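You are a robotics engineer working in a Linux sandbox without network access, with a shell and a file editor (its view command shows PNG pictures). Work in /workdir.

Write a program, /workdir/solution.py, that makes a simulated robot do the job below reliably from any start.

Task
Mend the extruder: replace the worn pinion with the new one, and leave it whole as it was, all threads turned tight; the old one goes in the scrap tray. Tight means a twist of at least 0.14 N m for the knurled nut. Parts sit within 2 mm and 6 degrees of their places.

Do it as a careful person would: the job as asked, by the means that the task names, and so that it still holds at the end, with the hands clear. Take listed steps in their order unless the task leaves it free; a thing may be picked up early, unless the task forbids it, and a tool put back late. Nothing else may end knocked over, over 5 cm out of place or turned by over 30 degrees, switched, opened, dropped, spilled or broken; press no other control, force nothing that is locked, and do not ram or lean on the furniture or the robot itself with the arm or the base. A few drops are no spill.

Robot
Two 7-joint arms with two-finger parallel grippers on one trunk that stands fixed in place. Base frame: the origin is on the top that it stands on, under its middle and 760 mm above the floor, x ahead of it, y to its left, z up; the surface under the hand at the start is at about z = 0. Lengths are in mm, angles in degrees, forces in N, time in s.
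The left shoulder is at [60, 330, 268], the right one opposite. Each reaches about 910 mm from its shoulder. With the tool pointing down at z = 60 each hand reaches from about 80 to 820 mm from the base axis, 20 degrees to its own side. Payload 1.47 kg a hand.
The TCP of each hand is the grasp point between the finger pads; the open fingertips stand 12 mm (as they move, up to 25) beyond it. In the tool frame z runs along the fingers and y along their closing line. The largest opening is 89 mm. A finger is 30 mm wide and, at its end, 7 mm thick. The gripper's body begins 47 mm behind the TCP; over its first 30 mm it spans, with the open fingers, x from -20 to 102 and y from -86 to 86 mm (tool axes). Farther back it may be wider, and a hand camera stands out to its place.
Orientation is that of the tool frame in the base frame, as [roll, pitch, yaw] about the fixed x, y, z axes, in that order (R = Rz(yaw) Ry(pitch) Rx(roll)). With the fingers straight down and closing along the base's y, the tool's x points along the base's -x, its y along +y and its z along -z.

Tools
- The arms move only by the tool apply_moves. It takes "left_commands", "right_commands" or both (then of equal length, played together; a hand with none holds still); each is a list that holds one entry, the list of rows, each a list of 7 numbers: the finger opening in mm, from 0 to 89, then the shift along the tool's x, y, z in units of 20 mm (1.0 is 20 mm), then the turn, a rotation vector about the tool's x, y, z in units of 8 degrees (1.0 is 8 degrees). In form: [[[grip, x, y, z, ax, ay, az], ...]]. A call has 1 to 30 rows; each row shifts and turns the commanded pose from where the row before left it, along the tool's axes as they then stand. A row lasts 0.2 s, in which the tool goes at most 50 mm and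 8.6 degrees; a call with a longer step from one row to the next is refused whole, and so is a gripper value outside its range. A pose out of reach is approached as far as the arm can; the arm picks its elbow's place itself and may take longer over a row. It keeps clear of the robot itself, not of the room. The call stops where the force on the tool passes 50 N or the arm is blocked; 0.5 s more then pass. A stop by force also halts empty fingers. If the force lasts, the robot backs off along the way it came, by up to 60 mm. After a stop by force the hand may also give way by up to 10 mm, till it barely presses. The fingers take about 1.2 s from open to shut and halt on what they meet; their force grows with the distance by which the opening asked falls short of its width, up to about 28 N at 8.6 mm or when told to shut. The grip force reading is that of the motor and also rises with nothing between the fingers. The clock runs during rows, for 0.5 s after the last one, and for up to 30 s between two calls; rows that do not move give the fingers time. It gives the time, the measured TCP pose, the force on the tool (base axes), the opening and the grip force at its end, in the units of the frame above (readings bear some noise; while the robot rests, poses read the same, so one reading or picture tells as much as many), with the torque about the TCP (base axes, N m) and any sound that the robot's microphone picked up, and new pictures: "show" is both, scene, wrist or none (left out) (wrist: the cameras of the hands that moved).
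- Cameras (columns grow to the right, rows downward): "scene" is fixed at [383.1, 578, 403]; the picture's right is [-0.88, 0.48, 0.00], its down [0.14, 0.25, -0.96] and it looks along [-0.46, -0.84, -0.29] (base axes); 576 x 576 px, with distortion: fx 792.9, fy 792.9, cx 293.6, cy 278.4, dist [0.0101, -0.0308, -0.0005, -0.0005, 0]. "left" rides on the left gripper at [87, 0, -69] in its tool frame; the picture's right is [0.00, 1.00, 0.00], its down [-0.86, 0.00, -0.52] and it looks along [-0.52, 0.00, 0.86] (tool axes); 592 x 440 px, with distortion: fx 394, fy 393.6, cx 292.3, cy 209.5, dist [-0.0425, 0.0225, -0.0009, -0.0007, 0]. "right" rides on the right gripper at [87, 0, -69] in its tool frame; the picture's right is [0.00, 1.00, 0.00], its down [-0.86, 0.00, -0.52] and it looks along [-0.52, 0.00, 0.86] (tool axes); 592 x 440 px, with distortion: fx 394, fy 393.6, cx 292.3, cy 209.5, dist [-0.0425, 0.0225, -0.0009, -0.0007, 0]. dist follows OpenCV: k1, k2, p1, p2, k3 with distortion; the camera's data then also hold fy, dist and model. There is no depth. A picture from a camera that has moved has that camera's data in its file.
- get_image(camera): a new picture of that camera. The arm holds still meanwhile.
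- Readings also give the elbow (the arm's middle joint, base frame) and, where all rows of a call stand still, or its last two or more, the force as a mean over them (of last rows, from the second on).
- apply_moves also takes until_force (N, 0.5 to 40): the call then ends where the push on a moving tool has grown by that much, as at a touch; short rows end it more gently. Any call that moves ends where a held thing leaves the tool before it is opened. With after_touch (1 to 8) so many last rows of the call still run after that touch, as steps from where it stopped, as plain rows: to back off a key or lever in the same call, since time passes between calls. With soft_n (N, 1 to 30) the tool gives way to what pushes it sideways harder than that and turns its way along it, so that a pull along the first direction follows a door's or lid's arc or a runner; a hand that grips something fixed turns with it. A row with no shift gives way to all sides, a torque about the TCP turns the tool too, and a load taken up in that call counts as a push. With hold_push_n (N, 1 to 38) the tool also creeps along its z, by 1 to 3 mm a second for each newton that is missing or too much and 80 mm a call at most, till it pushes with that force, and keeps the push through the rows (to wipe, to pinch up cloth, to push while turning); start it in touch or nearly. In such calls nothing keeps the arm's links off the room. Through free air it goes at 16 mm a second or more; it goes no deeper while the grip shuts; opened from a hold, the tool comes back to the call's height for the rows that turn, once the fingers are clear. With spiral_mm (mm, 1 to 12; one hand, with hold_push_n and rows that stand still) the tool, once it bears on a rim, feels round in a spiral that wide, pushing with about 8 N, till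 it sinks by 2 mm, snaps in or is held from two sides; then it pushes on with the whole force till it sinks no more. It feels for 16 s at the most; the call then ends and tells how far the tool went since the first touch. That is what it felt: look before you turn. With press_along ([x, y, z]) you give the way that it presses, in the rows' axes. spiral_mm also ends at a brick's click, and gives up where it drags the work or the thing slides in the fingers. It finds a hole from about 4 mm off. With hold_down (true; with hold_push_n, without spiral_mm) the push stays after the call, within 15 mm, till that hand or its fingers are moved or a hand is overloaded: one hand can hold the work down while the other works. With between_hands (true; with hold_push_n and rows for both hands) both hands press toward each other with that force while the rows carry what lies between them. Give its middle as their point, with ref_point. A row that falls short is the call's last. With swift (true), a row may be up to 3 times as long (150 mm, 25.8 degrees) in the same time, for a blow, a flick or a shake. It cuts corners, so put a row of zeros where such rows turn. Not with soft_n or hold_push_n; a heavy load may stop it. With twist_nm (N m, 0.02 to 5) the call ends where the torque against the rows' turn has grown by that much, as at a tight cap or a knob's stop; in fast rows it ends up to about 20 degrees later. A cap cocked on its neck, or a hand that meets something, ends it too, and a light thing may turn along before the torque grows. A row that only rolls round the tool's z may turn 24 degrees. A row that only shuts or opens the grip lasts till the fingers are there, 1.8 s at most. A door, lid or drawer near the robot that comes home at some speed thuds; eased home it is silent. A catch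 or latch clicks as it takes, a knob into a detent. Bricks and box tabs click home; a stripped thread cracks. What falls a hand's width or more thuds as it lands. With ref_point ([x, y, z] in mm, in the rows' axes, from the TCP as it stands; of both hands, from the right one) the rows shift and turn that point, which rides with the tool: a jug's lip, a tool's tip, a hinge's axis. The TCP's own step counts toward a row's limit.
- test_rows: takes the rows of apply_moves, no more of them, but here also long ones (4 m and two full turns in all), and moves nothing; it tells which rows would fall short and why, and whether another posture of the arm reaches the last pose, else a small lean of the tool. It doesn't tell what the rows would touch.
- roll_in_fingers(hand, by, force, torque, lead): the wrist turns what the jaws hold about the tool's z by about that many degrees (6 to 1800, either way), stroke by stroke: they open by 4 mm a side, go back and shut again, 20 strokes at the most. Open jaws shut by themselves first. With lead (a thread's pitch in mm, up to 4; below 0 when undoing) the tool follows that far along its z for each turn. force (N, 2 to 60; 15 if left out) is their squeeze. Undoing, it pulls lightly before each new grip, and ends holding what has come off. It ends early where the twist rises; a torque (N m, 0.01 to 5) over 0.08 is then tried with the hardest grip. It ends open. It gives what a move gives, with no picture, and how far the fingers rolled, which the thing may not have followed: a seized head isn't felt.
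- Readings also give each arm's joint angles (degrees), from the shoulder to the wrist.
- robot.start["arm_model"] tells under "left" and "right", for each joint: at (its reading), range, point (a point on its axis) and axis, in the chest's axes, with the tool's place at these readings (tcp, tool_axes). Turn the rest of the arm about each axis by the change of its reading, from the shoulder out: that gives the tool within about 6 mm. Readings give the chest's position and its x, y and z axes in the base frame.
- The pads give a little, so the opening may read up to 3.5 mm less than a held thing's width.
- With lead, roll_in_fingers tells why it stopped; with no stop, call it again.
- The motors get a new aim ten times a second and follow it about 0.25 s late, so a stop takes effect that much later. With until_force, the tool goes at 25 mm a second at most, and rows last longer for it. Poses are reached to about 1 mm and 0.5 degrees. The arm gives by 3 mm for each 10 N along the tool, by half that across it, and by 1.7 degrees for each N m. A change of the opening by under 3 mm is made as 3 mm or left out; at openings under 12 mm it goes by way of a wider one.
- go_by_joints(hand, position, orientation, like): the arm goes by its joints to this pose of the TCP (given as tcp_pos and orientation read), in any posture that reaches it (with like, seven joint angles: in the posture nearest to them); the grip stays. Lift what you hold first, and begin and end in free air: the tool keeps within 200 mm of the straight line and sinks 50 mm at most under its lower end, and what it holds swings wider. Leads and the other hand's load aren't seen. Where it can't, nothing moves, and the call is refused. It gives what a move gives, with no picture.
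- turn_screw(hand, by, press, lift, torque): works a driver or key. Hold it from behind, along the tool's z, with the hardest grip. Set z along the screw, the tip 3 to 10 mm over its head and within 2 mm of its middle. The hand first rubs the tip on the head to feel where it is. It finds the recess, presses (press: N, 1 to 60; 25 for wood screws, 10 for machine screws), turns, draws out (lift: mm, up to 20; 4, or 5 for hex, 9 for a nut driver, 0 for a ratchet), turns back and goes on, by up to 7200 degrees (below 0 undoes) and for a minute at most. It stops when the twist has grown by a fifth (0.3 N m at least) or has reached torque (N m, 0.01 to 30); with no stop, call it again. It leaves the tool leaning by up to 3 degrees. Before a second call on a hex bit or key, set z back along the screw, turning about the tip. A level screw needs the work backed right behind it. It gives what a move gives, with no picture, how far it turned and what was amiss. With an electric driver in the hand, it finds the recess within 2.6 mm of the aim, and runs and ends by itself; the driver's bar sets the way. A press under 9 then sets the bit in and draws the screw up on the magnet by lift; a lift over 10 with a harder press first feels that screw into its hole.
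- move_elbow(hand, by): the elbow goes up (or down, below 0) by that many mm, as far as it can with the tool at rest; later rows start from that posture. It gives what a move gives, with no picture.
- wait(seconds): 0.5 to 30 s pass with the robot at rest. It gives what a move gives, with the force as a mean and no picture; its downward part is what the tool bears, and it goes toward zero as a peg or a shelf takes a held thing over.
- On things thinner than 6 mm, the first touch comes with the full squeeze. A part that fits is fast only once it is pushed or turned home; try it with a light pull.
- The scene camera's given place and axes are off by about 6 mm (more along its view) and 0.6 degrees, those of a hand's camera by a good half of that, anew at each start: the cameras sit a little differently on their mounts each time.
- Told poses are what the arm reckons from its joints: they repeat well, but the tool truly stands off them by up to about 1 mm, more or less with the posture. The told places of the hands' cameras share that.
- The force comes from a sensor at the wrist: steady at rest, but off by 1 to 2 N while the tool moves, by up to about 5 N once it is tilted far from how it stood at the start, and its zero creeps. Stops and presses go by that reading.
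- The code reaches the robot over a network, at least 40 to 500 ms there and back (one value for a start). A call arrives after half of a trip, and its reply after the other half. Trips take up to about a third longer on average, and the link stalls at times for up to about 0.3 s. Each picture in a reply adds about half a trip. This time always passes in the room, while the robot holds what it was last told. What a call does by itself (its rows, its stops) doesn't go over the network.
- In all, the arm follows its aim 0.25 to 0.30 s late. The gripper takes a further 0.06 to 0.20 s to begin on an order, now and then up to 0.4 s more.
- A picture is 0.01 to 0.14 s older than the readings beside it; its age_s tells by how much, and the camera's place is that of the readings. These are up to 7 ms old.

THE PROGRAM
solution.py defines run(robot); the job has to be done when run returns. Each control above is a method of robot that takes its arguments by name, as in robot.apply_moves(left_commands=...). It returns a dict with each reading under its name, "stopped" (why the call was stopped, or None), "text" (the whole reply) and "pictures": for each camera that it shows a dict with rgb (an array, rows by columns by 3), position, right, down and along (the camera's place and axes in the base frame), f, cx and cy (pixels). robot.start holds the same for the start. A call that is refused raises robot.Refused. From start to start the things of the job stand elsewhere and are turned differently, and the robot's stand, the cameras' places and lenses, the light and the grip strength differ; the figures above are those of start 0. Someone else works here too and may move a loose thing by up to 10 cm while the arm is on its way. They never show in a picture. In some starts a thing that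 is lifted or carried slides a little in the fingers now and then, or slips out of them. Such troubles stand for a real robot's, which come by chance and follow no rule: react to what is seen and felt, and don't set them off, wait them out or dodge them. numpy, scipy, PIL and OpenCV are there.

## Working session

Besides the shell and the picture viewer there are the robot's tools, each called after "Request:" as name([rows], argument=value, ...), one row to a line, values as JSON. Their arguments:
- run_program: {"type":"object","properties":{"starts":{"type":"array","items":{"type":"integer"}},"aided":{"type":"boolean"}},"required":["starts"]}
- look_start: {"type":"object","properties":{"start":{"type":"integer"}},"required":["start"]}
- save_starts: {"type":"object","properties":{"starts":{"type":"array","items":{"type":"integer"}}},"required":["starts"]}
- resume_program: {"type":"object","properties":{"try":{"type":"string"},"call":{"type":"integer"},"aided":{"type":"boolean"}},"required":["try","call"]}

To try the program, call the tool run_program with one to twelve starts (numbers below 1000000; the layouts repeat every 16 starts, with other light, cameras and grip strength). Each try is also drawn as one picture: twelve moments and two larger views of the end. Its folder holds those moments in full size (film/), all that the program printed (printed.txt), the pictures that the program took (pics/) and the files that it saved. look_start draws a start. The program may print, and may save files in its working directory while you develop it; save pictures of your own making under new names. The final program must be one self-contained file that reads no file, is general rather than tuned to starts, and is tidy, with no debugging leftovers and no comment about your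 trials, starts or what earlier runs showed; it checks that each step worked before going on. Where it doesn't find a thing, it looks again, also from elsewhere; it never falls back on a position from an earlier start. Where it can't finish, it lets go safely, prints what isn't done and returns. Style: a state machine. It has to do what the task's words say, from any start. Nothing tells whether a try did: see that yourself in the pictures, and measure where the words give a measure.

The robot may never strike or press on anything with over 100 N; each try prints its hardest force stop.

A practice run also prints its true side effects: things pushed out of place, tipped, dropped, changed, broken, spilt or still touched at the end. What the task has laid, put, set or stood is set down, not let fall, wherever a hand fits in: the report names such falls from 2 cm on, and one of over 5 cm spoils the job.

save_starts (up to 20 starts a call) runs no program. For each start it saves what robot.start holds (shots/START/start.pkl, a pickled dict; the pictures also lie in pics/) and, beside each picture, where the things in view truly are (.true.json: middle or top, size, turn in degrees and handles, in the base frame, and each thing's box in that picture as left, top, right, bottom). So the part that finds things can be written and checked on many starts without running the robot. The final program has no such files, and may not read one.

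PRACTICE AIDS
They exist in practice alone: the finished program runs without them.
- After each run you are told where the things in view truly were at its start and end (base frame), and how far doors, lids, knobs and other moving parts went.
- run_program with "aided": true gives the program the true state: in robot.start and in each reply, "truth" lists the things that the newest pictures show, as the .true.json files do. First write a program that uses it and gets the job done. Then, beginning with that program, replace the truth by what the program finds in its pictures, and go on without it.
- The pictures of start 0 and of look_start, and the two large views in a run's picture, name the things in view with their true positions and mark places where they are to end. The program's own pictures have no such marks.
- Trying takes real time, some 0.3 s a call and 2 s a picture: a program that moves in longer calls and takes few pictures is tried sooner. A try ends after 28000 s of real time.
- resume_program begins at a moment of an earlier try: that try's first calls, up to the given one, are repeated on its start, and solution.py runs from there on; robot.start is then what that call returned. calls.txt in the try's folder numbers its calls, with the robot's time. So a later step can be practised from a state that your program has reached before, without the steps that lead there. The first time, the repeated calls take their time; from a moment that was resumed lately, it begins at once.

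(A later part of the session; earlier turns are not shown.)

```bash
cd /workdir; cat src/f_work.py src/e_room.py
```

```text
# ---------------------------------------------------------------------------------------------
# Skills: going, looking, taking and putting
# ---------------------------------------------------------------------------------------------

TIP_FROM, TIP_TO = 45.0, -20.0
HOPELESS = 1500.0
OVERHANG = 28.0
SURVEY = [((250, 130, 380), -20, 12), ((290, -10, 350), 0, 10), ((230, -150, 370), -20, 15),
          ((120, -130, 370), -90, 22), ((130, 110, 330), -135, 25)]
CLOSE_VIEWS = [(-135, 0, 25, 150), (-90, 10, 10, 145), (-45, 15, 10, 160), (0, 0, 25, 140), (45, 0, 25, 150)]


def survey_poses():
    return [Pose.putting(CAMERA_PLACE, np.array(camera, float), yaw, tilt) for camera, yaw, tilt in SURVEY]


def grip_point(part, tilt):
    """Where the part's middle is to lie in the tool frame. A leaning finger takes it with its low corner."""
    if tilt == 0 and not part.lying:
        return np.array([0, 0, FINGER_REACH - part.grip_depth + part.height / 2])
    lean, rise = np.radians(abs(tilt)), part.rise - 1.5
    run = min(rise / np.tan(2 * lean + 1e-6), FINGER_HALF_WIDTH * np.cos(lean))
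    return np.array([np.copysign(1, tilt) * (run * np.cos(lean) + rise * np.sin(lean) - FINGER_HALF_WIDTH), 0,
                     FINGER_REACH + run * np.sin(lean) - rise * np.cos(lean)])


class Worker:
    """The hand, the bench and the parts, with the skills that the job is made of."""

    def __init__(self, robot):
        self.hand = Hand(robot)
        self.nuts = [Part("nut", NUT_DIAMETER, NUT_DIAMETER, NUT_HEIGHT, grip_depth=12, play=5) for _ in range(2)]
        self.cover = Part("cover", COVER_LENGTH, COVER_WIDTH, COVER_HEIGHT, grip_depth=6.5, play=6)
        self.worn, self.new = (Part(name, PINION_DIAMETER, PINION_DIAMETER, PINION_HEIGHT, grip_depth=9, play=6)
                               for name in ("worn pinion", "new pinion"))
        self.new.fitted, self.new.lost = False, True
        self.bench = Bench([*self.nuts, self.cover, self.worn, self.new])

    # Going

    def route(self, goal, then=(), opening=None):
        """The lowest way to a pose that is clear of the bench and in reach, or None."""
        hand, start = self.hand, self.hand.pose
        heights, points = self.bench.heights(but=hand.load), hand_points(hand.width, hand.load)
        for level in range(40, 230, 10):
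            ends = [Pose(at_height(end.place, max(level, end.place[2])), end.yaw, end.tilt) for end in (start, goal)]
            if not any(self.bench.intrusion(heights, pose, points, 10) for pose in ends[0].steps_to(ends[1], 15, 10)):
                break
        middle = Pose(np.array([190.0, 0.0, max(level, 160)]), (start.yaw + goal.yaw) / 2, 10.0)
        risen = [Pose(at_height(end.place, max(140, end.place[2])), end.yaw, end.tilt) for end in ends]
        inward = Pose(risen[0].toward(middle, 0.3).place, start.yaw, start.tilt)
        for way in ([*ends, goal], [risen[0], middle, risen[1], goal], [inward, middle, risen[1], goal]):
            if hand.reaches([*way, *then], opening):
                return way
        return None

    def travel(self, goal):
        way = self.route(goal)
        if way is None:
            raise Trouble("there is no clear way for the arm")
        self.hand.move(*way)

    def choose(self, options, opening, standoff, but=None, then=lambda pose: []):
        """Of (cost, pose) options, the best that is clear and in reach, and the way to its standoff.

        `then` gives, for a pose, further poses that the hand is to take from there.
        """
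        bench, points, yaw = self.bench, hand_points(opening, None), self.hand.pose.yaw
        heights = bench.heights(but=but)
        overhangs = cv2.dilate(heights, (ring_kernel(0, OVERHANG / bench.STEP) > 0).astype(np.uint8))

        def trouble(pose):
            return (bench.intrusion(heights, pose, points, 1) + 100 * bench.bumps_near(pose)
                    + 0.08 * bench.intrusion(overhangs, pose, points, above=45))

        plans = [(cost + abs(pose.yaw - yaw) / 60, [pose, *then(pose)]) for cost, pose in options]
        plans = [(cost + sum(map(trouble, poses)), poses) for cost, poses in plans
                 if all(abs(pose.yaw - pose.bearing) < 163 for pose in poses)]
        for cost, poses in sorted(plans, key=lambda plan: plan[0]):
            way = cost < HOPELESS and self.route(poses[0].backed(standoff), poses, opening)
            if way:
                return poses[0], way
        raise Trouble("there is no clear pose for the hand")

    # Looking

    def look(self, target, distance=165.0, tilt=20.0, unlike=()):
        """A view of a point, if possible from another side than the views given."""
        sight_line = CAMERA_PLACE + distance * np.array([-np.sin(np.radians(20)), 0, np.cos(np.radians(20))])
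        sides = [angle_of(-view.told_axes[:, 1]) for view in unlike]
        options = [(abs(lean - tilt) + sum(max(0, 110 - abs(wrap(yaw - side))) for side in sides),
                    Pose.putting(sight_line, target, yaw, lean))
                   for yaw, lean in product(range(0, 360, 30), (0, 10, 20, 30, 40))]
        with suppress(OutOfReach):
            self.hand.move(*self.choose(options, self.hand.width, 0.0)[1])
        return self.hand.view()

    def survey(self):
        """Views of the whole bench."""
        views = []
        for pose in survey_poses():
            way = self.route(pose)
            if way:
                self.hand.move(*way, step=45)
                views.append(self.hand.view())
        return views

    def spots(self, part, views, floors, least=0.1):
        """The places on floors of these heights where the views show a spot of a round part's colour."""
        feature = bluish if part in self.nuts else brassiness if part is self.new else dullness
        rise = part.rise + 3
        return [spot - rise * UP for spot in find_spots(views, feature, np.add(floors, rise), part.width / 2, least)]

    def sight(self, part, view, within=14.0):
        """Correct a part's place from a view if it shows near where it is thought to be."""
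        top, yaw = part.top, part.yaw
        if part is self.cover:
            found, yaw = fit_cover(view, top, yaw) or find_cover(view, top[2]) or (None, yaw)
            sightings = [found]
        elif part.lying or part is self.worn or part is self.new and part.fitted:
            sightings = self.spots(part, [view], [part.place[2]])
        elif part is self.new:
            sightings = [find_upright_pinion(view, top, top[2], within)]
        else:
            sightings = find_nuts(view, top[2])
        sightings = [found for found in sightings if found is not None and gap(found, top) < within]
        if sightings:
            part.place, part.yaw = at_height(min(sightings, key=lambda found: gap(found, top)), part.place[2]), yaw
        return bool(sightings)

    def confirm(self, part, within):
        """Whether a part shows where it is thought to be: from here, or else from one of two other sides."""
        views = [self.hand.view()]
        while not self.sight(part, views[-1], within):
            if len(views) == 3:
                return False
            views.append(self.look(part.top, distance=150, unlike=views))
        return True

    def inspect(self, part, guess):
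        """Look at a guessed place from several sides; if the part is there, learn just how it stands or lies."""
        views, sightings = [], []
        part.place, part.lying = guess, False
        while len(views) < 3 and len(sightings) < 2:
            views.append(self.look(part.top, tilt=5, unlike=views))
            if part is not self.worn and self.sight(part, views[-1], within=22):
                sightings.append((views[-1], views[-1].project(part.top)))
        if len(sightings) == 2:
            floor = triangulate(sightings)[2] - part.height
            top = part.height + (floor if floor > 3 else 0.0)
            part.place = np.mean([view.locate(pixel, top) for view, pixel in sightings], axis=0) - part.height * UP
            return True
        if part is self.cover:
            return False
        part.lying = True
        spots = [spot for spot in self.spots(part, views, [guess[2]], least=0.3) if gap(spot, guess) < 15]
        if spots:
            part.place = spots[0]
            part.yaw = (way_of_bore if part in self.nuts else way_to_teeth)(views, part.middle)
        return bool(spots)

    def find(self, part, views=None, floors=(0.0,), taken=()):
        """Search for a part: in the views given or near where it was, then all over the bench.

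        Floors above the bench are those of the extruder; `taken` are places of other things.
        """
        last, part.lost = part.place, True
        taken = [*taken, *(other.place for other in (*self.nuts, self.worn, self.new)
                           if not other.lost and other.place is not None)]

        def is_free(place):
            return part is self.cover or all(np.linalg.norm(place - other) > 10 for other in taken)

        for search in (lambda: views or [self.look(at_height(last, 0.0), distance=300)], self.survey, self.survey):
            pictures = search()
            if part is self.cover:
                guesses = [found[0] - part.height * UP for floor, view in product(floors, pictures)
                           if (found := find_cover(view, floor + part.height))]
            else:
                guesses = self.spots(part, pictures, floors)
            guesses = [guess for guess in guesses if guess[2] < 1 or gap(guess, self.bench.extruder[0]) < 55]
            guesses.sort(key=lambda guess: self.bench.at(self.bench.clutter, guess) > guess[2] + 50)
            for guess in [guess for guess in guesses if is_free(guess)][:2]:
                if self.inspect(part, guess) and is_free(part.place):
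                    part.lost = False
                    return
        part.place = last
        raise Trouble(f"the {part.name} is not to be found")

    def find_tray(self, views=None):
        """Find the scrap tray: in the views given or near where it was, then all over the bench."""
        for search in (lambda: views or [self.look(self.bench.tray[0], distance=280)], self.survey, self.survey):
            pictures = search()
            for group in (pictures, *([view] for view in pictures)):
                if found := find_tray(group):
                    self.bench.tray = found
                    return
        raise Trouble("the scrap tray is not to be found")

    # Taking and putting

    def grasps(self, part):
        """The (cost, pose) options for taking a part from the bench."""
        if part is self.cover:
            ways = [(abs(tilt) * 3, part.yaw + turn, tilt) for turn in (0, 180) for tilt in (0, 15)]
        elif part.lying:
            turns = (0, 180) if part in self.nuts else (0, 90, 180, 270)
            ways = [(30 + tilt + turn % 180 / 9, part.yaw + turn, tilt) for turn in turns for tilt in (0, 15, 30)]
            if part is not self.worn:
                ways += [(0, part.yaw + turn, TIP_FROM) for turn in (turns if part in self.nuts else (0,))]
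        else:
            ways = [(cost, yaw, tilt) for yaw in ALL_YAWS for cost, tilt in ((0, 0), (40, 30), (45, 15), (60, -15))]
        return [(cost, Pose.putting(grip_point(part, tilt), part.middle, yaw, tilt)) for cost, yaw, tilt in ways]

    def close_on(self, part, pose, opening):
        """From just behind a grasp pose, feel in and grip; without the part, let go and back out."""
        hand = self.hand
        hand.open(opening)
        touched = hand.feel(pose, force=4.0, step=2.5)
        if (not touched or np.linalg.norm(hand.pose.place - pose.place) < 1.5) and hand.grip(part):
            part.hold = hand.to_tool(part.middle) * (1, 0, 1)
            part.hold_yaw = part.yaw - hand.pose.yaw
            return True
        if touched:
            self.bench.bumps.append(pose)
        hand.open(opening)
        hand.retreat(40)
        return False

    def pick(self, part):
        """Take a part from the bench, looking at it up to the last moment."""
        hand = self.hand
        for _ in range(6):
            hand.open(part.opening)
            grasp, way = self.choose(self.grasps(part), part.opening, 60, but=part)
            hand.move(*way)
            planned = part.place
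            for standoff in (26, 18):
                if not self.sight(part, hand.view()) or gap(part.place, planned) > 6:
                    self.find(part)
                    break
                yaw = grasp.yaw + (wrap(part.yaw - grasp.yaw, 180) if part is self.cover else 0)
                grasp = Pose.putting(grip_point(part, grasp.tilt), part.middle, yaw, grasp.tilt)
                hand.move(grasp.backed(standoff))
            else:
                if self.close_on(part, grasp, part.opening):
                    self.check_hold(part)
                    hand.move(hand.pose.shifted(12 * UP), step=10)
                    return grasp
        raise Trouble(f"the {part.name} could not be picked up")

    def check_hold(self, part):
        """Measure where an upright part sits in the fingers; returns how far it is seen to have slid."""
        hand = self.hand
        part.place, part.yaw = hand.from_tool(part.hold) - part.rise * UP, hand.pose.yaw + part.hold_yaw
        if part.lying or part is self.worn or not self.sight(part, hand.view()):
            return 0.0
        before, part.hold = part.hold, hand.to_tool(part.middle)
        return float(np.linalg.norm(part.hold - before))

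    def lower(self, part, pose, way, opening):
        """Carry a part along a way, lower it till it touches and let go."""
        hand = self.hand
        hand.move(*way, pose.backed(9))
        if not hand.feel(pose.shifted(-8 * UP)):
            raise Trouble(f"the {part.name} finds nothing to stand on")
        part.place, part.yaw = at_height(hand.from_tool(part.hold), 0.0), hand.pose.yaw + part.hold_yaw
        hand.open(opening)
        hand.retreat(60)

    def set_down_options(self, part, tilt):
        """The (cost, pose) options for setting down the part in the hand."""
        rise = np.hypot(part.width, part.height) / 2 + 2 if tilt == TIP_TO else part.rise
        return [(cost, Pose.putting(part.hold, spot + rise * UP, yaw, tilt))
                for cost, spot, yaw in self.bench.free_spots(part)]

    def put_down(self, part, tilt, then=lambda pose: []):
        """Set the part in the hand down on a free spot."""
        self.lower(part, *self.choose(self.set_down_options(part, tilt), part.opening, 35, part, then), part.opening)

    def park(self, part):
        """Set a part aside upright and see that it stands."""
        self.put_down(part, round(self.hand.pose.tilt / 5) * 5)
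        if not self.sight(part, self.hand.view()):
            self.find(part)

    def rearrange(self, part, grasp):
        """Put the part in the hand where it is easier to take; tip a lying one up, or lay it where that can be done."""
        def tipping_grasp(pose):
            middle = pose.place + pose.axes @ part.hold
            tipping = Pose.putting(grip_point(part, TIP_FROM), middle, pose.yaw + part.hold_yaw, TIP_FROM)
            return [pose.backed(50), tipping.backed(60), tipping]

        if not part.lying:
            return self.park(part)
        if grasp.tilt == TIP_FROM:
            self.put_down(part, TIP_TO)
        else:
            self.put_down(part, grasp.tilt, tipping_grasp)
        if not self.inspect(part, part.place):
            self.find(part)

    def set_out(self, part):
        """Move a loose part until it stands upright on the bench where the upright hand can take it."""
        for _ in range(7):
            if part.place[2] < 15 and not part.lying and not self.choose(self.grasps(part), part.opening, 60, part)[0].tilt:
                return
            self.rearrange(part, self.pick(part))
        raise Trouble(f"the {part.name} could not be stood upright")

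    def fetch(self, part):
        """End up holding a loose part upright in the upright hand."""
        for _ in range(7):
            grasp = self.pick(part)
            if not part.lying and not grasp.tilt:
                return
            self.rearrange(part, grasp)
        raise Trouble(f"the {part.name} could not be taken upright")

    def slide_on(self, part, seat, pin_top, yaw):
        """Lower the part in the hand over its pins down to its seat; returns whether it got there."""
        hand = self.hand

        def over(z):
            return Pose.putting(part.hold, at_height(seat, z + part.rise), yaw)

        self.travel(over(max(pin_top, STUD_TOP) + 14))
        if self.check_hold(part) > 2.0:
            return False
        hand.move(over(pin_top + 3))
        goal = over(seat[2])
        hand.feel(goal.shifted(-2.5 * UP), step=1.2)
        if hand.pose.place[2] > goal.place[2] + 1.5:
            hand.play(hand.still(3), hold_push_n=6, spiral_mm=4)
        if abs(hand.pose.place[2] - goal.place[2]) < 1.5:
            part.place = at_height(hand.from_tool(part.hold), seat[2])
            return True
        hand.move(hand.pose.shifted((STUD_TOP + 10 - seat[2]) * UP), step=8)
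        return False


# ---------------------------------------------------------------------------------------------
# The bench
# ---------------------------------------------------------------------------------------------

@dataclass(eq=False)
class Part:
    """A loose part. `place` is the middle of its underside; `yaw` is the way that its long side points."""
    name: str
    length: float
    width: float
    height: float
    grip_depth: float
    play: float
    slack: float = 2.0
    place: np.ndarray = None
    yaw: float = 0.0
    lying: bool = False
    fitted: bool = True
    lost: bool = False
    hold: np.ndarray = None
    hold_yaw: float = 0.0

    @property
    def opening(self):
        return self.width + 2 * self.play

    @property
    def rise(self):
        return (self.width if self.lying else self.height) / 2

    @property
    def middle(self):
        return self.place + self.rise * UP

    @property
    def top(self):
        return self.place + 2 * self.rise * UP


def hand_points(opening, load):
    """Points on the outside of the hand and of what it holds, in the tool frame."""
    knuckles = 56 + 0.36 * opening
    points = [(x, side * (opening / 2 + out), z) for side in (-1, 1) for x in (-15, -7, 0, 7, 15)
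              for out, z in ((1, 25), (7, 25), (10, 10), (14, -10), (22, -30))]
    points += product((-18, 0, 18), np.linspace(-knuckles, knuckles, 9), (-47, -70))
    points += product((60, 80, 102), (-24, 0, 24), (-47, -90))
    points += [(*(heading(turn)[:2] * radii), z) for turn in range(0, 360, 20) for radii, z in
               (((40, 56), -77), ((40, 56), -105), ((48, 56), -135), ((52, 52), -180), ((65, 65), -240))]
    if load is not None:
        points += [(x * load.length / 2, y * load.width / 2, FINGER_REACH - load.grip_depth + load.height)
                   for x in np.linspace(-1, 1, 7) for y in (-1, 0, 1)]
    return np.array(points)


class Bench:
    """A map of what stands on the bench and how high it may be."""
    STEP = 2.0

    def __init__(self, parts):
        self.grid = bench_grid(3.0, self.STEP)
        self.clutter = np.zeros(self.grid.shape[:2])
        self.parts = parts
        self.extruder = None
        self.tray = None
        self.kept_free = {}
        self.bumps = []

    def beyond(self, middle, yaw, length, width):
        return beyond_rectangle(self.grid - middle, yaw, length, width)

    def learn(self, views):
        """Map the clutter: it reaches up as far as the views show no bare wood behind it.

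        The tray is tracked by itself. Bulky gear ahead gets a wide berth, for its clear lids do not show.
        """
        solid = bare_share(views, self.grid) < 0.5
        solid &= self.beyond(*self.tray, TRAY_LENGTH, TRAY_WIDTH) > 5
        solid = ndimage.grey_closing(ndimage.grey_opening(solid, 3), 3)
        bulky = (ndimage.distance_transform_edt(solid) * self.STEP > 42) & (self.grid[..., 0] > 220)
        self.clutter = 9.0 * solid
        for z in range(12, 80, 9):
            solid = solid & ndimage.grey_closing(bare_share(views, bench_grid(z, self.STEP)) < 0.1, 9)
            self.clutter[solid] = z + 5
        if bulky.any():
            self.clutter[ndimage.distance_transform_edt(~bulky) * self.STEP < 75] = 170

    def set_apart(self, part):
        """Take a part out of the clutter, to be tracked by itself."""
        self.clutter[self.beyond(part.place, part.yaw, part.length, part.width) < 5] = 0

    def loose(self, but=None):
        return [part for part in self.parts if part is not but and not part.fitted and not part.lost]

    def heights(self, but=None):
        """The map of heights, without one part."""
        heights = self.clutter.copy()
        if self.extruder:
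            heights[self.beyond(*self.extruder, 84, 72) < 0] = 66
            heights[self.beyond(*self.extruder, 84, 32) < 0] = NUT_SEAT + NUT_HEIGHT
        if self.tray:
            beyond = self.beyond(*self.tray, TRAY_LENGTH, TRAY_WIDTH)
            heights[beyond < 0] = TRAY_RIM
            heights[beyond < -5] = TRAY_FLOOR - 1
        for part in self.loose(but):
            inside = self.beyond(part.place, part.yaw, part.length, part.width) < 1
            heights[inside] = np.maximum(heights[inside], part.top[2])
        return ndimage.maximum_filter(heights, 3)

    def at(self, image, points):
        """The values of a map under these points."""
        cells = np.round((points - self.grid[0, 0])[..., :2] / self.STEP).astype(int)
        return image[np.clip(cells[..., 1], 0, image.shape[0] - 1), np.clip(cells[..., 0], 0, image.shape[1] - 1)]

    def intrusion(self, heights, pose, points, margin=0.0, above=-np.inf):
        """How deep the points of a hand at this pose would reach into things, summed up over those above a height."""
        points = pose.place + points @ pose.axes.T
        return float(np.maximum(self.at(heights, points) + margin - points[:, 2], 0)[points[:, 2] > above].sum())

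    def bumps_near(self, pose):
        """How often the hand has met something at about this pose."""
        return sum(gap(pose.place, bump.place) < 30 and abs(wrap(pose.yaw - bump.yaw)) < 50 for bump in self.bumps)

    def room(self, but):
        """The map of the distance to the nearest thing, with space for the fingers round the loose parts."""
        taken = self.heights(but) > 0
        for other in self.loose(but):
            taken |= self.beyond(other.place, other.yaw, other.length, other.width) < 10
        for other, pose in self.kept_free.items():
            if other is not but and other.fitted:
                taken |= self.beyond(pose.place, pose.yaw, other.length, other.opening) < 6
        return ndimage.distance_transform_edt(np.pad(~taken, 1))[1:-1, 1:-1] * self.STEP

    def free_spots(self, part):
        """The (cost, spot, yaw) of bare places near the extruder with room for a part and the fingers."""
        room, offsets = self.room(but=part).astype(np.float32), level_grid(np.zeros(3), 44, self.STEP)
        away = [np.linalg.norm((self.grid - point)[..., :2], axis=2)
                for point in (LEFT_SHOULDER, RIGHT_SHOULDER, np.zeros(3), self.extruder[0])]
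        handy = (away[0] > 235) & (away[1] > 200) & (away[2] > 130) & (np.abs(self.grid[..., 0] - 160) < 150)
        for yaw in ALL_YAWS:
            footprint = np.minimum(beyond_rectangle(offsets, yaw, part.length, part.width),
                                   beyond_rectangle(offsets, yaw, 26, part.opening + 8)) < 0
            clearance = cv2.erode(room, footprint.astype(np.uint8))
            cost = np.where(handy & (clearance > 0), away[3] / 5 + 4 * np.maximum(0, 12 - clearance), 200)
            for spot in peaks(-cost, self.grid, -120, 20):
                yield self.at(cost, spot), at_height(spot, 0.0), yaw
```

```bash
cd /workdir; cat src/b_view.py src/c_find.py
```

```text
# ---------------------------------------------------------------------------------------------
# Pictures
# ---------------------------------------------------------------------------------------------

class View:
    """A picture of the hand camera. `mount` is the shared correction of the camera's told pose."""

    def __init__(self, picture, opening, mount):
        self.rgb = np.asarray(picture["rgb"], np.float32)
        self.told_place = np.array(picture["position"], float)
        self.told_axes = np.array([picture["right"], picture["down"], picture["along"]], float).T
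        self.matrix = np.array([[picture["f"], 0, picture["cx"]],
                                [0, picture.get("fy", picture["f"]), picture["cy"]], [0, 0, 1.0]])
        self.distortion = np.array(picture.get("dist", [0.0] * 5), float)
        self.mount = mount
        self.clear = self._beside_fingers(opening)

    def _beside_fingers(self, opening):
        """The mask of the pixels that the fingers leave free."""
        tool_to_camera = np.array([[0, 1, 0], [-0.856, 0, -0.517], [-0.517, 0, 0.856]])
        tip = np.interp(opening, [40, 70, 89], [FINGER_REACH, 21, 12])
        mask = np.ones(self.rgb.shape[:2], np.uint8)
        for side in (-1, 1):
            corners = [(x, side * (opening / 2 + out), z) for x in (-17, 17)
                       for out, z in ((-1, tip), (10, tip), (-1, -45), (32, -45))]
            pixels = self._pixels((np.array(corners) - CAMERA_PLACE) @ tool_to_camera.T)
            cv2.fillConvexPoly(mask, cv2.convexHull(pixels.astype(np.int32)), 0)
        return mask

    def _pixels(self, local):
        depth = np.maximum(local[..., 2], 1.0)
        x, y = np.clip(local[..., 0] / depth, -1.2, 1.2), np.clip(local[..., 1] / depth, -1.2, 1.2)
        k1, k2, p1, p2, k3 = self.distortion
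        r2 = x * x + y * y
        radial = 1 + r2 * (k1 + r2 * (k2 + r2 * k3))
        u = x * radial + 2 * p1 * x * y + p2 * (r2 + 2 * x * x)
        v = y * radial + 2 * p2 * x * y + p1 * (r2 + 2 * y * y)
        return np.stack([u, v], -1) * np.diag(self.matrix)[:2] + self.matrix[:2, 2]

    def pose(self, mount=None):
        mount = self.mount if mount is None else mount
        turn = Rotation.from_rotvec(mount[3:], degrees=True).as_matrix()
        return self.told_place + self.told_axes @ mount[:3], self.told_axes @ turn

    def project(self, points, mount=None):
        place, axes = self.pose(mount)
        return self._pixels((np.asarray(points, float) - place) @ axes)

    def ray(self, pixel):
        flat = cv2.undistortPoints(np.array([[pixel]], float), self.matrix, self.distortion)[0, 0]
        way = self.pose()[1] @ np.append(flat, 1.0)
        return way / np.linalg.norm(way)

    def locate(self, pixel, z):
        """The point at height z that this pixel shows."""
        place, way = self.pose()[0], self.ray(pixel)
        return place + way * (z - place[2]) / min(way[2], -1e-3)

    def sample(self, image, points):
        """An image of this view read at a 2-D array of points, and which of them are in sight."""
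        pixels = self.project(points).astype(np.float32)
        values = cv2.remap(image, pixels, None, cv2.INTER_LINEAR, borderMode=cv2.BORDER_REPLICATE)
        return values, cv2.remap(self.clear, pixels, None, cv2.INTER_NEAREST) > 0

    def smooth(self, sigma=0.8):
        return cv2.GaussianBlur(self.rgb, (0, 0), sigma)


def bench_grid(z, step=1.0):
    """Points over the whole work area at height z; columns run along x, rows along y."""
    xs, ys = (np.arange(low, high, step) for low, high in zip(*WORK_AREA))
    return np.dstack([*np.meshgrid(xs, ys), np.full((len(ys), len(xs)), float(z))])


def ring_kernel(inner, outer, sector=None):
    """An averaging kernel over a ring, or over one of its eight sectors."""
    ticks = np.arange(-int(outer), int(outer) + 1)
    x, y = np.meshgrid(ticks, ticks)
    inside = (np.hypot(x, y) >= inner) & (np.hypot(x, y) <= outer)
    if sector is not None:
        inside &= np.abs(wrap(np.degrees(np.arctan2(y, x)) - 45 * sector)) <= 30
    return (inside / inside.sum()).astype(np.float32)


def ring_mean(image, inner, outer):
    return cv2.filter2D(image, -1, ring_kernel(inner, outer))


def sector_means(image, inner, outer):
    return np.array([cv2.filter2D(image, -1, ring_kernel(inner, outer, sector)) for sector in range(8)])


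def peaks(score, grid, least, apart, count=6):
    """The points of the grid where the score peaks, best first."""
    score, found = cv2.GaussianBlur(score.astype(np.float32), (0, 0), 1.0), []
    while len(found) < count and score.max() > least:
        row, column = np.unravel_index(score.argmax(), score.shape)
        found.append(grid[row, column].copy())
        cv2.circle(score, (int(column), int(row)), apart, least - 1.0, -1)
    return found


def level_grid(centre, half, step, yaw=0.0):
    """Points of a level square about centre; columns run along yaw, rows across it."""
    ticks = np.arange(-half, half + step / 2, step)
    return centre + ticks[None, :, None] * heading(yaw) + ticks[:, None, None] * heading(yaw + 90)


def triangulate(sightings):
    """The point nearest to the rays of these (view, pixel) pairs."""
    normal, moment = np.zeros((3, 3)), np.zeros(3)
    for view, pixel in sightings:
        across = np.eye(3) - np.outer(view.ray(pixel), view.ray(pixel))
        normal += across
        moment += across @ view.pose()[0]
    return np.linalg.lstsq(normal, moment, rcond=None)[0]


def hue_and_saturation(rgb):
    red, green, blue = np.moveaxis(rgb, -1, 0)
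    hue = np.degrees(np.arctan2(np.sqrt(3) * (green - blue), 2 * red - green - blue))
    return hue.astype(np.float32), (np.ptp(rgb, axis=-1) / (rgb.max(-1) + 8)).astype(np.float32)


def blueness(rgb):
    return (rgb[..., 2] - rgb[..., 0]) / (rgb[..., 2] + rgb[..., 0] + 20)


def hue_over_bench(view):
    """How much yellower than the wood around it each pixel is, and its saturation."""
    hue, saturation = hue_and_saturation(view.smooth(1.0))
    woody = (hue > 8) & (hue < 42) & (saturation > 0.2) & (view.clear > 0)
    local = np.full_like(hue, np.median(hue[woody]) if woody.any() else 25.0)
    for band in (12, 6):
        weight = (woody & (np.abs(hue - local) < band)).astype(np.float32)
        local += cv2.blur((hue - local) * weight, (71, 71)) / (cv2.blur(weight, (71, 71)) + 0.02)
    return hue - local, saturation


def circle(radius, count=48, centre=(0.0, 0.0)):
    """An outline: rows of a point and its normal, (x, y, nx, ny)."""
    turn = np.linspace(0, 2 * np.pi, count, endpoint=False)
    normals = np.c_[np.cos(turn), np.sin(turn)]
    return np.c_[centre + radius * normals, normals]


def rectangle(length, width, step=2.0):
    along, across = (np.arange(-size / 2 + 2, size / 2 - 1.9, step) for size in (length, width))
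    return np.array([(x, side * width / 2, 0, side) for side in (-1, 1) for x in along]
                    + [(side * length / 2, y, side, 0) for side in (-1, 1) for y in across])


def fit_outline(view, image, outline, centre, yaw=0.0, reaches=(2.0, 1.2, 0.8), wall=0.0):
    """Pull a level outline onto the edges of an image; walls that face the camera count by their foot.

    Returns its centre, its yaw and the share of the outline that lies on an edge.
    """
    centre, share = np.array(centre, float), 0.0
    grain = max(0.3, np.linalg.norm(centre - view.pose()[0]) / view.matrix[0, 0])
    for reach in reaches:
        axes = np.array([heading(yaw), heading(yaw + 90)])
        points, normals = outline[:, :2] @ axes, outline[:, 2:] @ axes
        points[((view.pose()[0] - centre - points) * normals).sum(1) > 0, 2] -= wall
        offsets = grain / 4 * np.arange(-int(4 * reach / grain) - 8, int(4 * reach / grain) + 9)
        profiles, seen = view.sample(image, centre + points[:, None] + offsets[:, None] * normals[:, None])
        slopes = ndimage.gaussian_filter1d(np.atleast_3d(profiles), 3, axis=1, order=1, mode="nearest")
        strength = np.linalg.norm(slopes, axis=2)[:, 5:-5]
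        best = strength.argmax(1)
        usable = seen[:, len(offsets) // 2] & (best > 0) & (best < strength.shape[1] - 1)
        if usable.sum() < 8:
            return centre, yaw, 0.0
        found = offsets[5:-5][best][usable]
        lever = np.radians(np.cross(points, normals)[:, 2])
        design = np.c_[normals[:, :2], lever, np.ones(len(lever))][usable]
        weights = np.ones(len(found))
        for _ in range(6):
            step = np.linalg.solve((design.T * weights) @ design + 1e-2 * np.eye(4), (design.T * weights) @ found)
            misfit = found - design @ step
            weights = 1 / (1 + (misfit / (0.25 * reach)) ** 2)
        centre[:2] += step[:2]
        yaw += step[2]
        share = float((np.abs(misfit) < 0.8 * grain).sum() / len(outline))
    return centre, yaw, share


# ---------------------------------------------------------------------------------------------
# Finding things
# ---------------------------------------------------------------------------------------------

def ring_colour(view, centre, radius):
    """The median colour on a level circle."""
    colours, _ = view.sample(view.rgb, centre + np.pad(circle(radius)[None, :, :2], ((0, 0), (0, 0), (0, 1))))
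    return np.median(colours[0], axis=0)


def log_colours(view):
    return np.log(view.smooth(0.6) + 15)


def find_nuts(view, top):
    """The bores of all blue nuts in a view, taking their top faces to lie at this height."""
    rgb, grid = view.smooth(0.6), bench_grid(top)
    plan, seen = view.sample(blueness(rgb), grid)
    plan = np.clip(plan, -0.1, 0.3) * seen
    collar = np.sort(sector_means(plan, 5, 8.5), axis=0)[2]
    bores = []
    for guess in peaks(np.minimum(collar, collar - ring_mean(plan, 0, 2.5)), grid, 0.1, 12):
        _, green, blue_part = ring_colour(view, guess, 6.5)
        bore, _, share = fit_outline(view, rgb[..., 2] - rgb[..., 0], circle(NUT_BORE / 2), guess)
        if share > 0.55 and green < 0.85 * blue_part:
            bores.append(bore)
    return bores


def find_nut_pair(view):
    """The two nuts on the extruder, ordered along the base's y, or None."""
    for pair in combinations(find_nuts(view, NUT_SEAT + NUT_HEIGHT), 2):
        if abs(gap(*pair) - STUD_SPACING) < 5:
            return sorted(pair, key=lambda bore: bore[1])
    return None


def calibrate(views, mount):
    """Correct the camera's mount from views of both nuts; returns their tops, or None."""
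    pairs = [(view, pair) for view in views if (pair := find_nut_pair(view))]
    if len(pairs) < 4:
        return None
    pixels = [view.project(pair) for view, pair in pairs]

    def misfits(unknowns):
        nuts = unknowns[6:].reshape(2, 3)
        seen = [(view.project(nuts, unknowns[:6]) - pixel).ravel() for (view, _), pixel in zip(pairs, pixels)]
        priors = [unknowns[:6] / (3, 3, 6, 0.4, 0.4, 0.4), nuts[:, 2] - NUT_SEAT - NUT_HEIGHT]
        return np.concatenate(seen + priors)

    guess = np.r_[mount, np.median([pair for _, pair in pairs], axis=0).ravel()]
    result = least_squares(misfits, guess, loss="soft_l1")
    if np.median(np.abs(result.fun[:-8])) > 1.0:
        return None
    mount[:] = result.x[:6]
    return result.x[6:].reshape(2, 3)


def brassiness(view):
    excess, saturation = hue_over_bench(view)
    return np.clip(excess / 12, 0, 1) * ((saturation > 0.25) & (excess < 40))


def dullness(view):
    """How clearly each pixel is both darker and greyer than the wood, or else nearly black."""
    rgb = view.smooth(1.0) + 10
    hue, saturation = hue_and_saturation(rgb)
    woody = (hue > 8) & (hue < 40) & (saturation > 0.3) & (view.clear > 0)
    red, _, blue = np.moveaxis(rgb / np.median(rgb[woody] if woody.any() else rgb.reshape(-1, 3), axis=0), -1, 0)
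    grey = np.clip((blue / red - 1.05) / 0.3, 0, 1) * np.clip((1.0 - red) / 0.2, 0, 1)
    return np.maximum(grey, np.clip((0.45 - red) / 0.15, 0, 1))


def bluish(view):
    return np.clip(blueness(view.smooth()) / 0.3, 0, 1)


def find_spots(views, feature, heights, radius, least):
    """Places at one of these heights where the views agree on a lone spot of a feature, best first."""
    images, scores = [feature(view).astype(np.float32) for view in views], []
    for z in heights:
        grid = bench_grid(z)
        total, count = np.zeros(grid.shape[:2], np.float32), np.zeros(grid.shape[:2], np.float32)
        for view, image in zip(views, images):
            plan, seen = view.sample(image, grid)
            seen = cv2.erode(seen.astype(np.uint8), np.ones((15, 15)))
            around = sector_means(plan, radius + 5, radius + 10).max(0)
            total += seen * np.maximum(ring_mean(plan, 0, radius - 1) - around, 0)
            count += seen
        scores.append(total / (count + 0.7))
    grid[..., 2] = np.take(heights, np.argmax(scores, axis=0))
    return peaks(np.max(scores, axis=0), grid, least, 20)


def find_upright_pinion(view, near, top, within=14.0):
    """The middle of the top face of an upright brass pinion near this place, or None."""
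    colours, grid = log_colours(view), level_grid(at_height(near, top), within + 7, 0.5)
    light, seen = view.sample(colours[..., :2].mean(2), grid)
    score = (sector_means(light, 8, 12).min(0) - ring_mean(light, 0, 4)) * seen
    for guess in peaks(score, grid, 0.25, 12, count=2):
        face = ring_colour(view, guess, 5.2)
        hue, saturation = hue_and_saturation(face)
        if not (27 < hue < 65 and saturation > 0.3 or face[:2].min() > 230):
            continue
        bore, _, bore_share = fit_outline(view, colours, circle(PINION_BORE / 2), guess, reaches=(1.2, 0.8))
        rim, _, rim_share = fit_outline(view, colours, circle(PINION_DIAMETER / 2), bore, reaches=(1.0, 0.7))
        if bore_share + rim_share > 1.1:
            return rim if rim_share > 0.5 else bore
    return None


def way_to_teeth(views, middle):
    """The way that a lying pinion's toothed end points: teeth show as fine stripes along its axis."""
    ticks = np.arange(-12, 12.1, 0.25)
    spot = ticks[None, :] + 1j * ticks[:, None]
    grain, square = np.zeros(spot.shape, complex), 0j
    for view in views:
        light, _ = view.sample(np.log(view.rgb[..., 1] + 15), level_grid(middle + 6 * UP, 12, 0.25))
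        fine = cv2.GaussianBlur(light, (0, 0), 1.0) - cv2.GaussianBlur(light, (0, 0), 3.0)
        slope = np.gradient(fine, axis=1) + 1j * np.gradient(fine, axis=0)
        grain += slope ** 2 / (np.abs(slope) + 1e-3)
        square += (slope ** 4 / (np.abs(slope) ** 3 + 1e-9))[np.abs(spot) < 7].sum()

    def stripes(way):
        turn = np.exp(-1j * np.radians(way))
        band = ((spot * turn).real > 4) & ((spot * turn).real < 8) & (np.abs((spot * turn).imag) < 5)
        return -(grain[band] * turn ** 2).real.mean()

    return float(wrap(max(np.degrees(np.angle(square)) / 4 + 90 * np.arange(4), key=stripes)))


def way_of_bore(views, middle):
    """The way that a lying nut's bore points: across the long side of its blue shape."""
    grid = level_grid(middle, 17, 0.5)
    blue = np.mean([view.sample(bluish(view), grid)[0] for view in views], axis=0) > 0.5
    spots = (grid[..., 0] + 1j * grid[..., 1])[blue]
    return float(np.degrees(np.angle(np.sum((spots - spots.sum() / max(len(spots), 1)) ** 2))) / 2 + 90)


def find_shaft_hole(view, middle):
    """The cover's shaft hole near the middle of its top face, or None."""
    colours, grid = log_colours(view), level_grid(middle, 12, 0.5)
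    light, seen = view.sample(colours.mean(2), grid)
    score = (sector_means(light, 8, 11).min(0) - ring_mean(light, 0, 5)) * seen
    for guess in peaks(score, grid, 0.1, 12, count=1):
        hole, _, share = fit_outline(view, colours, circle(COVER_BORE / 2), guess, reaches=(1.0, 0.7))
        return hole if share > 0.5 else guess
    return None


def fit_cover(view, guess, yaw):
    """The middle of the cover's top face and the way to its shaft hole, from a close guess, or None."""
    rgb = view.smooth(0.6)
    middle, yaw, share = fit_outline(view, rgb[..., 0] - rgb[..., 2], rectangle(COVER_LENGTH, COVER_WIDTH),
                                     guess, yaw, reaches=(3.5, 1.5, 0.8), wall=COVER_HEIGHT)
    hole = find_shaft_hole(view, middle) if share > 0.3 else None
    if hole is None:
        return None
    if (hole - middle) @ heading(yaw) < 0:
        yaw += 180
    by_hole = hole - SHAFT_OFFSET * heading(yaw)
    return (by_hole, float(wrap(yaw))) if gap(by_hole, middle) < 2.0 else None


def find_cover(view, top):
    """Like fit_cover, for a cover anywhere in the view whose top face lies at this height."""
    rgb, grid = view.smooth(1.0), bench_grid(top, 2.0)
    pale = (hue_and_saturation(rgb)[1] < 0.22) & (rgb.min(2) > 0.45 * np.median(rgb.max(2)))
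    plan, seen = view.sample(pale.astype(np.float32), grid)
    offsets, yaws, scores = level_grid(np.zeros(3), 50, 2.0), np.arange(0, 180, 4), []
    for yaw in yaws:
        beyond = beyond_rectangle(offsets, yaw, COVER_LENGTH, COVER_WIDTH)
        inside, margin = beyond < 0, (beyond > 0) & (beyond < 8)
        scores.append(cv2.filter2D(plan * seen, -1, inside / inside.sum() - margin / margin.sum()))
    for guess in peaks(np.max(scores, axis=0), grid, 0.4, 10, count=3):
        column, row = np.round((guess - grid[0, 0])[:2] / 2).astype(int)
        found = fit_cover(view, guess, yaws[np.argmax([score[row, column] for score in scores])])
        if found:
            return found
    return None


def tray_yellow(view):
    excess, saturation = hue_over_bench(view)
    return ((excess > 12) & (excess < 45) & (saturation > 0.35)).astype(np.float32)


def find_tray(views):
    """The middle and yaw of the yellow tray if the views together show all of it, else None."""
    grid = bench_grid(TRAY_RIM - 1)
    samples = [view.sample(tray_yellow(view), grid) for view in views]
    share = sum(plan * seen for plan, seen in samples) / np.maximum(sum(seen * 1.0 for _, seen in samples), 1)
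    yellow = cv2.morphologyEx((share > 0.55).astype(np.uint8), cv2.MORPH_CLOSE, np.ones((5, 5)))
    yellow = cv2.morphologyEx(ndimage.binary_fill_holes(yellow).astype(np.uint8), cv2.MORPH_OPEN, np.ones((9, 9)))
    for contour in cv2.findContours(yellow, cv2.RETR_EXTERNAL, cv2.CHAIN_APPROX_NONE)[0]:
        (column, row), sides, turn = cv2.minAreaRect(contour)
        filled = cv2.contourArea(cv2.convexHull(contour)) / (sides[0] * sides[1] + 1)
        if abs(max(sides) - TRAY_LENGTH) < 10 and abs(min(sides) - TRAY_WIDTH) < 10 and filled > 0.8:
            return at_height(grid[0, 0] + (column, row, 0), 0.0), turn + 90 * (sides[1] > sides[0])
    return None


def bare_share(views, points):
    """For each of a 2-D array of points, the share of the views that show bare wood behind it."""
    votes, count = np.zeros(points.shape[:2]), np.zeros(points.shape[:2])
    for view in views:
        excess, saturation = hue_over_bench(view)
        bare = (excess > -9) & (excess < 5.5) & (saturation > 0.3)
        glare = (saturation < 0.35) & (view.rgb[..., 0] > 200)
        masks, seen = view.sample(np.dstack([bare, glare]).astype(np.float32), points)
        weight = seen * (1 - 0.8 * masks[..., 1])
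        votes += weight * masks[..., 0]
        count += weight
    return votes / np.maximum(count, 0.5)
```

```bash
cd /workdir; cat dev/mk.py; cat dev/lg.sh dev/picn.py; ls dev
```

```text
import sys, glob, argparse
a=argparse.ArgumentParser(); a.add_argument('--state'); a.add_argument('--first',default=''); a.add_argument('--hook'); a.add_argument('--final',action='store_true'); a=a.parse_args()
src=''.join(open(f).read() for f in sorted(glob.glob('/workdir/src/[a-z]_*.py')))
open('/workdir/dev/sol.py','w').write(src)
if not a.final:
    src+=f"\nSTATE={open(a.state).read() if a.state else ''!r}\nFIRST={a.first!r}\nHOOK={open(a.hook).read() if a.hook else ''!r}\n"+open('/workdir/dev/debug.py').read()
open('/workdir/solution.py','w').write(src); compile(src,'solution.py','exec')
#!/bin/bash
# usage: lg.sh run from_call [to_call] : compact log
f=$(ls -d runs/$1* | head -1)/log.txt
awk -v a=$2 -v b=${3:-99999} '{ if ($1 ~ /^[0-9]+$/) n=$1; else if ($1=="pic") n=$2; if (n>=a && n<=b) print }' $f | sed -E 's/ +/ /g; s/\[-?1(79|80)\.[0-9], /[/; s/, /,/g; s/ body[^ ]*//; s/ Tz / T/' | cut -c1-${W:-200}
"""picture files of the logged calls: picn.py RUN call..."""
import sys,re,glob
def pics(run):
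    d=sorted(glob.glob(f'/workdir/runs/{run}*'))[0]
    ns=[int(l.split()[1]) for l in open(d+'/log.txt') if l.split()[:1]==['pic']]
    fs=sorted(glob.glob(d+'/pics/*_left.png'),key=lambda f:int(f.split('/')[-1].split('_')[0]))
    return dict(zip(ns,fs[len(fs)-len(ns):]))
if __name__=='__main__':
    P=pics(sys.argv[1]); print(*[P[int(n)] for n in sys.argv[2:]])
build.sh
camu.py
debug.py
ds.py
e1.py
e10.py
e11.py
e2.py
e3.py
e4.py
e5.py
e6.py
e7.py
e8.py
e9.py
ed.py
lg.sh
lib0.py
mk.py
mont.py
mounts.pkl
picn.py
rv.py
sol.py
t_cal.py
t_hold.py
t_map.py
t_nut.py
t_park.py
t_worn.py
```

```bash
cd /workdir; cat dev/debug.py; grep -n '!!\|==' runs/024_start134/log.txt; echo; grep -n '!!\|==' runs/024_start136/log.txt
```

```text
# ======== development wrapper ========
import pickle, base64, zlib, traceback, time
np.set_printoptions(precision=1, suppress=True, linewidth=200)
class Spy:
    def __init__(s, robot):
        s._r = robot; s.start = robot.start; s.Refused = robot.Refused; s.n = 0; s.truth = {}; s.tests = 0; s.t = 0
    def __getattr__(s, name):
        f = getattr(s._r, name)
        def call(**kw):
            s.n += 1
            rep = f(**kw)
            if name == 'test_rows': s.tests += 1; return rep
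            for t in rep.get('truth', []): s.truth.setdefault(t['name'], {}); 
            if name == 'get_image':
                if 'truth' in rep: LOG('    pic', s.n, ' '.join(f"{t['name'].replace('extruder ', '')[:6]}{[int(v) for v in t['centre']]}{t['yaw']:.0f}/{t['tilt']}".replace(' ', '') for t in rep['truth'] if any(k in t['name'] for k in ('knurled', 'pinion', 'extruder', 'tray'))))
                else: LOG('    pic', s.n)
                return rep
            s.t = rep['t']
            opts = {k: v for k, v in kw.items() if not k.endswith('commands')} if name == 'apply_moves' else name
            ex = {k: v for k, v in rep.items() if k not in ('text', 'truth', 'pictures', 't', 'stopped') and not k.startswith(('left', 'right', 'chest', 'stop'))}
            LOG('   ', s.n, rep['t'], f"T{s.tests}" if s.tests else '', len(kw.get('left_commands', [[]])[0]), rep['left_tcp_pos'], rep['left_orientation'], 'F', rep['left_contact_force'], 'Tz', rep['left_torque'][2], 'w', rep['left_grip_width'], 'J7', rep['left_joint angles'][6], opts or '', ex or '', (rep['stopped'] or '')[:170])
            s.tests = 0
            return rep
        return call
_log = open('log.txt', 'w')
def LOG(*a): print(*a, file=_log, flush=True)
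def fmt(v):
    if isinstance(v, Part): return f"<{v.name} {v.place} {v.yaw:.1f}{' lying' if v.lying else ''} hold {v.hold}>"
    if isinstance(v, Pose): return f"P({v.place} {v.yaw:.0f} {v.tilt:.0f})"
    if isinstance(v, (tuple, list)): return '[' + ' '.join(fmt(x) for x in v[:3]) + ']' if len(v) < 8 else f'[{len(v)}]'
    if isinstance(v, (View,)) or callable(v): return ''
    if isinstance(v, float): return f'{v:.2f}'
    return str(v)
def trace(cls, name):
    f = getattr(cls, name)
    def g(self, *a, **k):
        if name.startswith('on_'):
            n = self.hand.robot.n; LOG('==', name, 'call', n, 't', self.hand.robot.t)
            r, rd = self.hand.robot, self.hand.reading; self.hand.robot = self.hand.reading = None; grid = self.bench.grid; self.bench.grid = None
            open(f'state_{n}.b64', 'w').write(base64.b64encode(zlib.compress(pickle.dumps(dump(self)))).decode())
            self.hand.robot, self.hand.reading, self.bench.grid = r, rd, grid
        try: out = f(self, *a, **k)
        except Exception as e: LOG('!!', name, repr(e)); raise
        LOG(' ', name, *[fmt(x) for x in a], '->', fmt(out))
        return out
    setattr(cls, name, g)
def dump(job):
    P = job.bench.parts
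    d = {k: v for k, v in vars(job).items() if k not in ('hand', 'bench', 'nuts', 'cover', 'worn', 'new', 'tight')}
    return dict(job=d, tight=[P.index(p) for p in job.tight], parts=[dict(vars(p)) for p in P], bench={k: v for k, v in vars(job.bench).items() if k not in ('parts', 'grid', 'kept_free', 'bumps')}, kept={P.index(k): vars(v) for k, v in job.bench.kept_free.items()},
                mount=job.hand.mount, opening=job.hand.opening, load=None if job.hand.load is None else P.index(job.hand.load))
def restore(job, b):
    d = pickle.loads(zlib.decompress(base64.b64decode(b))); P = job.bench.parts
    vars(job).update(d['job']); job.tight = [P[i] for i in d['tight']]
    for p, v in zip(P, d['parts']): vars(p).update(v)
    vars(job.bench).update(d['bench']); job.bench.kept_free = {P[k]: Pose(**v) for k, v in d.get('kept', {}).items()}; job.hand.mount[:] = d['mount']; job.hand.opening = d['opening']; job.hand.load = None if d['load'] is None else P[d['load']]
for _n in [n for n in dir(Repair) if n.startswith('on_') and n != 'on_extruder'] + ['sight', 'inspect', 'find', 'find_tray', 'pick', 'check_hold', 'choose', 'slide_on', 'tighten', 'pulls_back', 'confirm', 'close_on', 'lower']:
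    if hasattr(Repair, _n): trace(Repair, _n)
def run(robot):
    job = Repair(Spy(robot))
    if STATE:
        restore(job, STATE); job.ready = False
        def _first(self): self.ready = True; return getattr(State, FIRST) if FIRST else self.next_step()
        Repair.on_get_ready = _first
    if HOOK: exec(HOOK, globals())
    try: job.run()
    except Exception:
        print(traceback.format_exc()[-900:]); LOG(traceback.format_exc())
    LOG('mount', job.hand.mount, 'end', job.hand.robot.t)
1:== on_get_ready call 0 t 0
5:== on_survey call 2 t 8.4
40:== on_set_out call 40 t 61.4
44:== on_undo_nut call 42 t 61.4
115:== on_undo_nut call 102 t 185.4
184:== on_lift_cover call 160 t 306.8
213:== on_scrap_worn call 181 t 344.2
238:== on_fit_pinion call 199 t 376.7
272:== on_fit_cover call 249 t 418.9
311:== on_fit_nut call 275 t 462.9
398:== on_fit_nut call 347 t 609.5
492:!! on_fit_nut Trouble('the nut took only 0.02 N m')
493:== on_recover call 429 t 759.3
497:== on_fit_nut call 431 t 762.2
531:== on_check call 458 t 816.1

1:== on_get_ready call 0 t 0
5:== on_survey call 2 t 8.3
40:== on_set_out call 40 t 62.7
44:== on_undo_nut call 42 t 62.7
116:== on_undo_nut call 103 t 193.5
187:== on_lift_cover call 163 t 325.3
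206:!! on_lift_cover Slipped('the cover slipped out of the fingers')
207:== on_recover call 177 t 346.7
211:== on_retrieve call 179 t 349.8
222:== on_lift_cover call 185 t 357.8
268:== on_scrap_worn call 219 t 418.6
293:== on_fit_pinion call 237 t 451.2
327:== on_fit_cover call 259 t 491.9
464:!! pick Trouble('the cover could not be picked up')
465:!! on_fit_cover Trouble('the cover could not be picked up')
466:== on_recover call 365 t 700.4
469:== on_fit_cover call 366 t 702.5
749:!! pick Trouble('the cover could not be picked up')
750:!! on_fit_cover Trouble('the cover could not be picked up')
751:== on_recover call 593 t 1128.8
754:== on_fit_cover call 594 t 1131.3
807:== on_fit_nut call 630 t 1193.5
901:== on_fit_nut call 709 t 1361.8
990:== on_check call 783 t 1523.3
```

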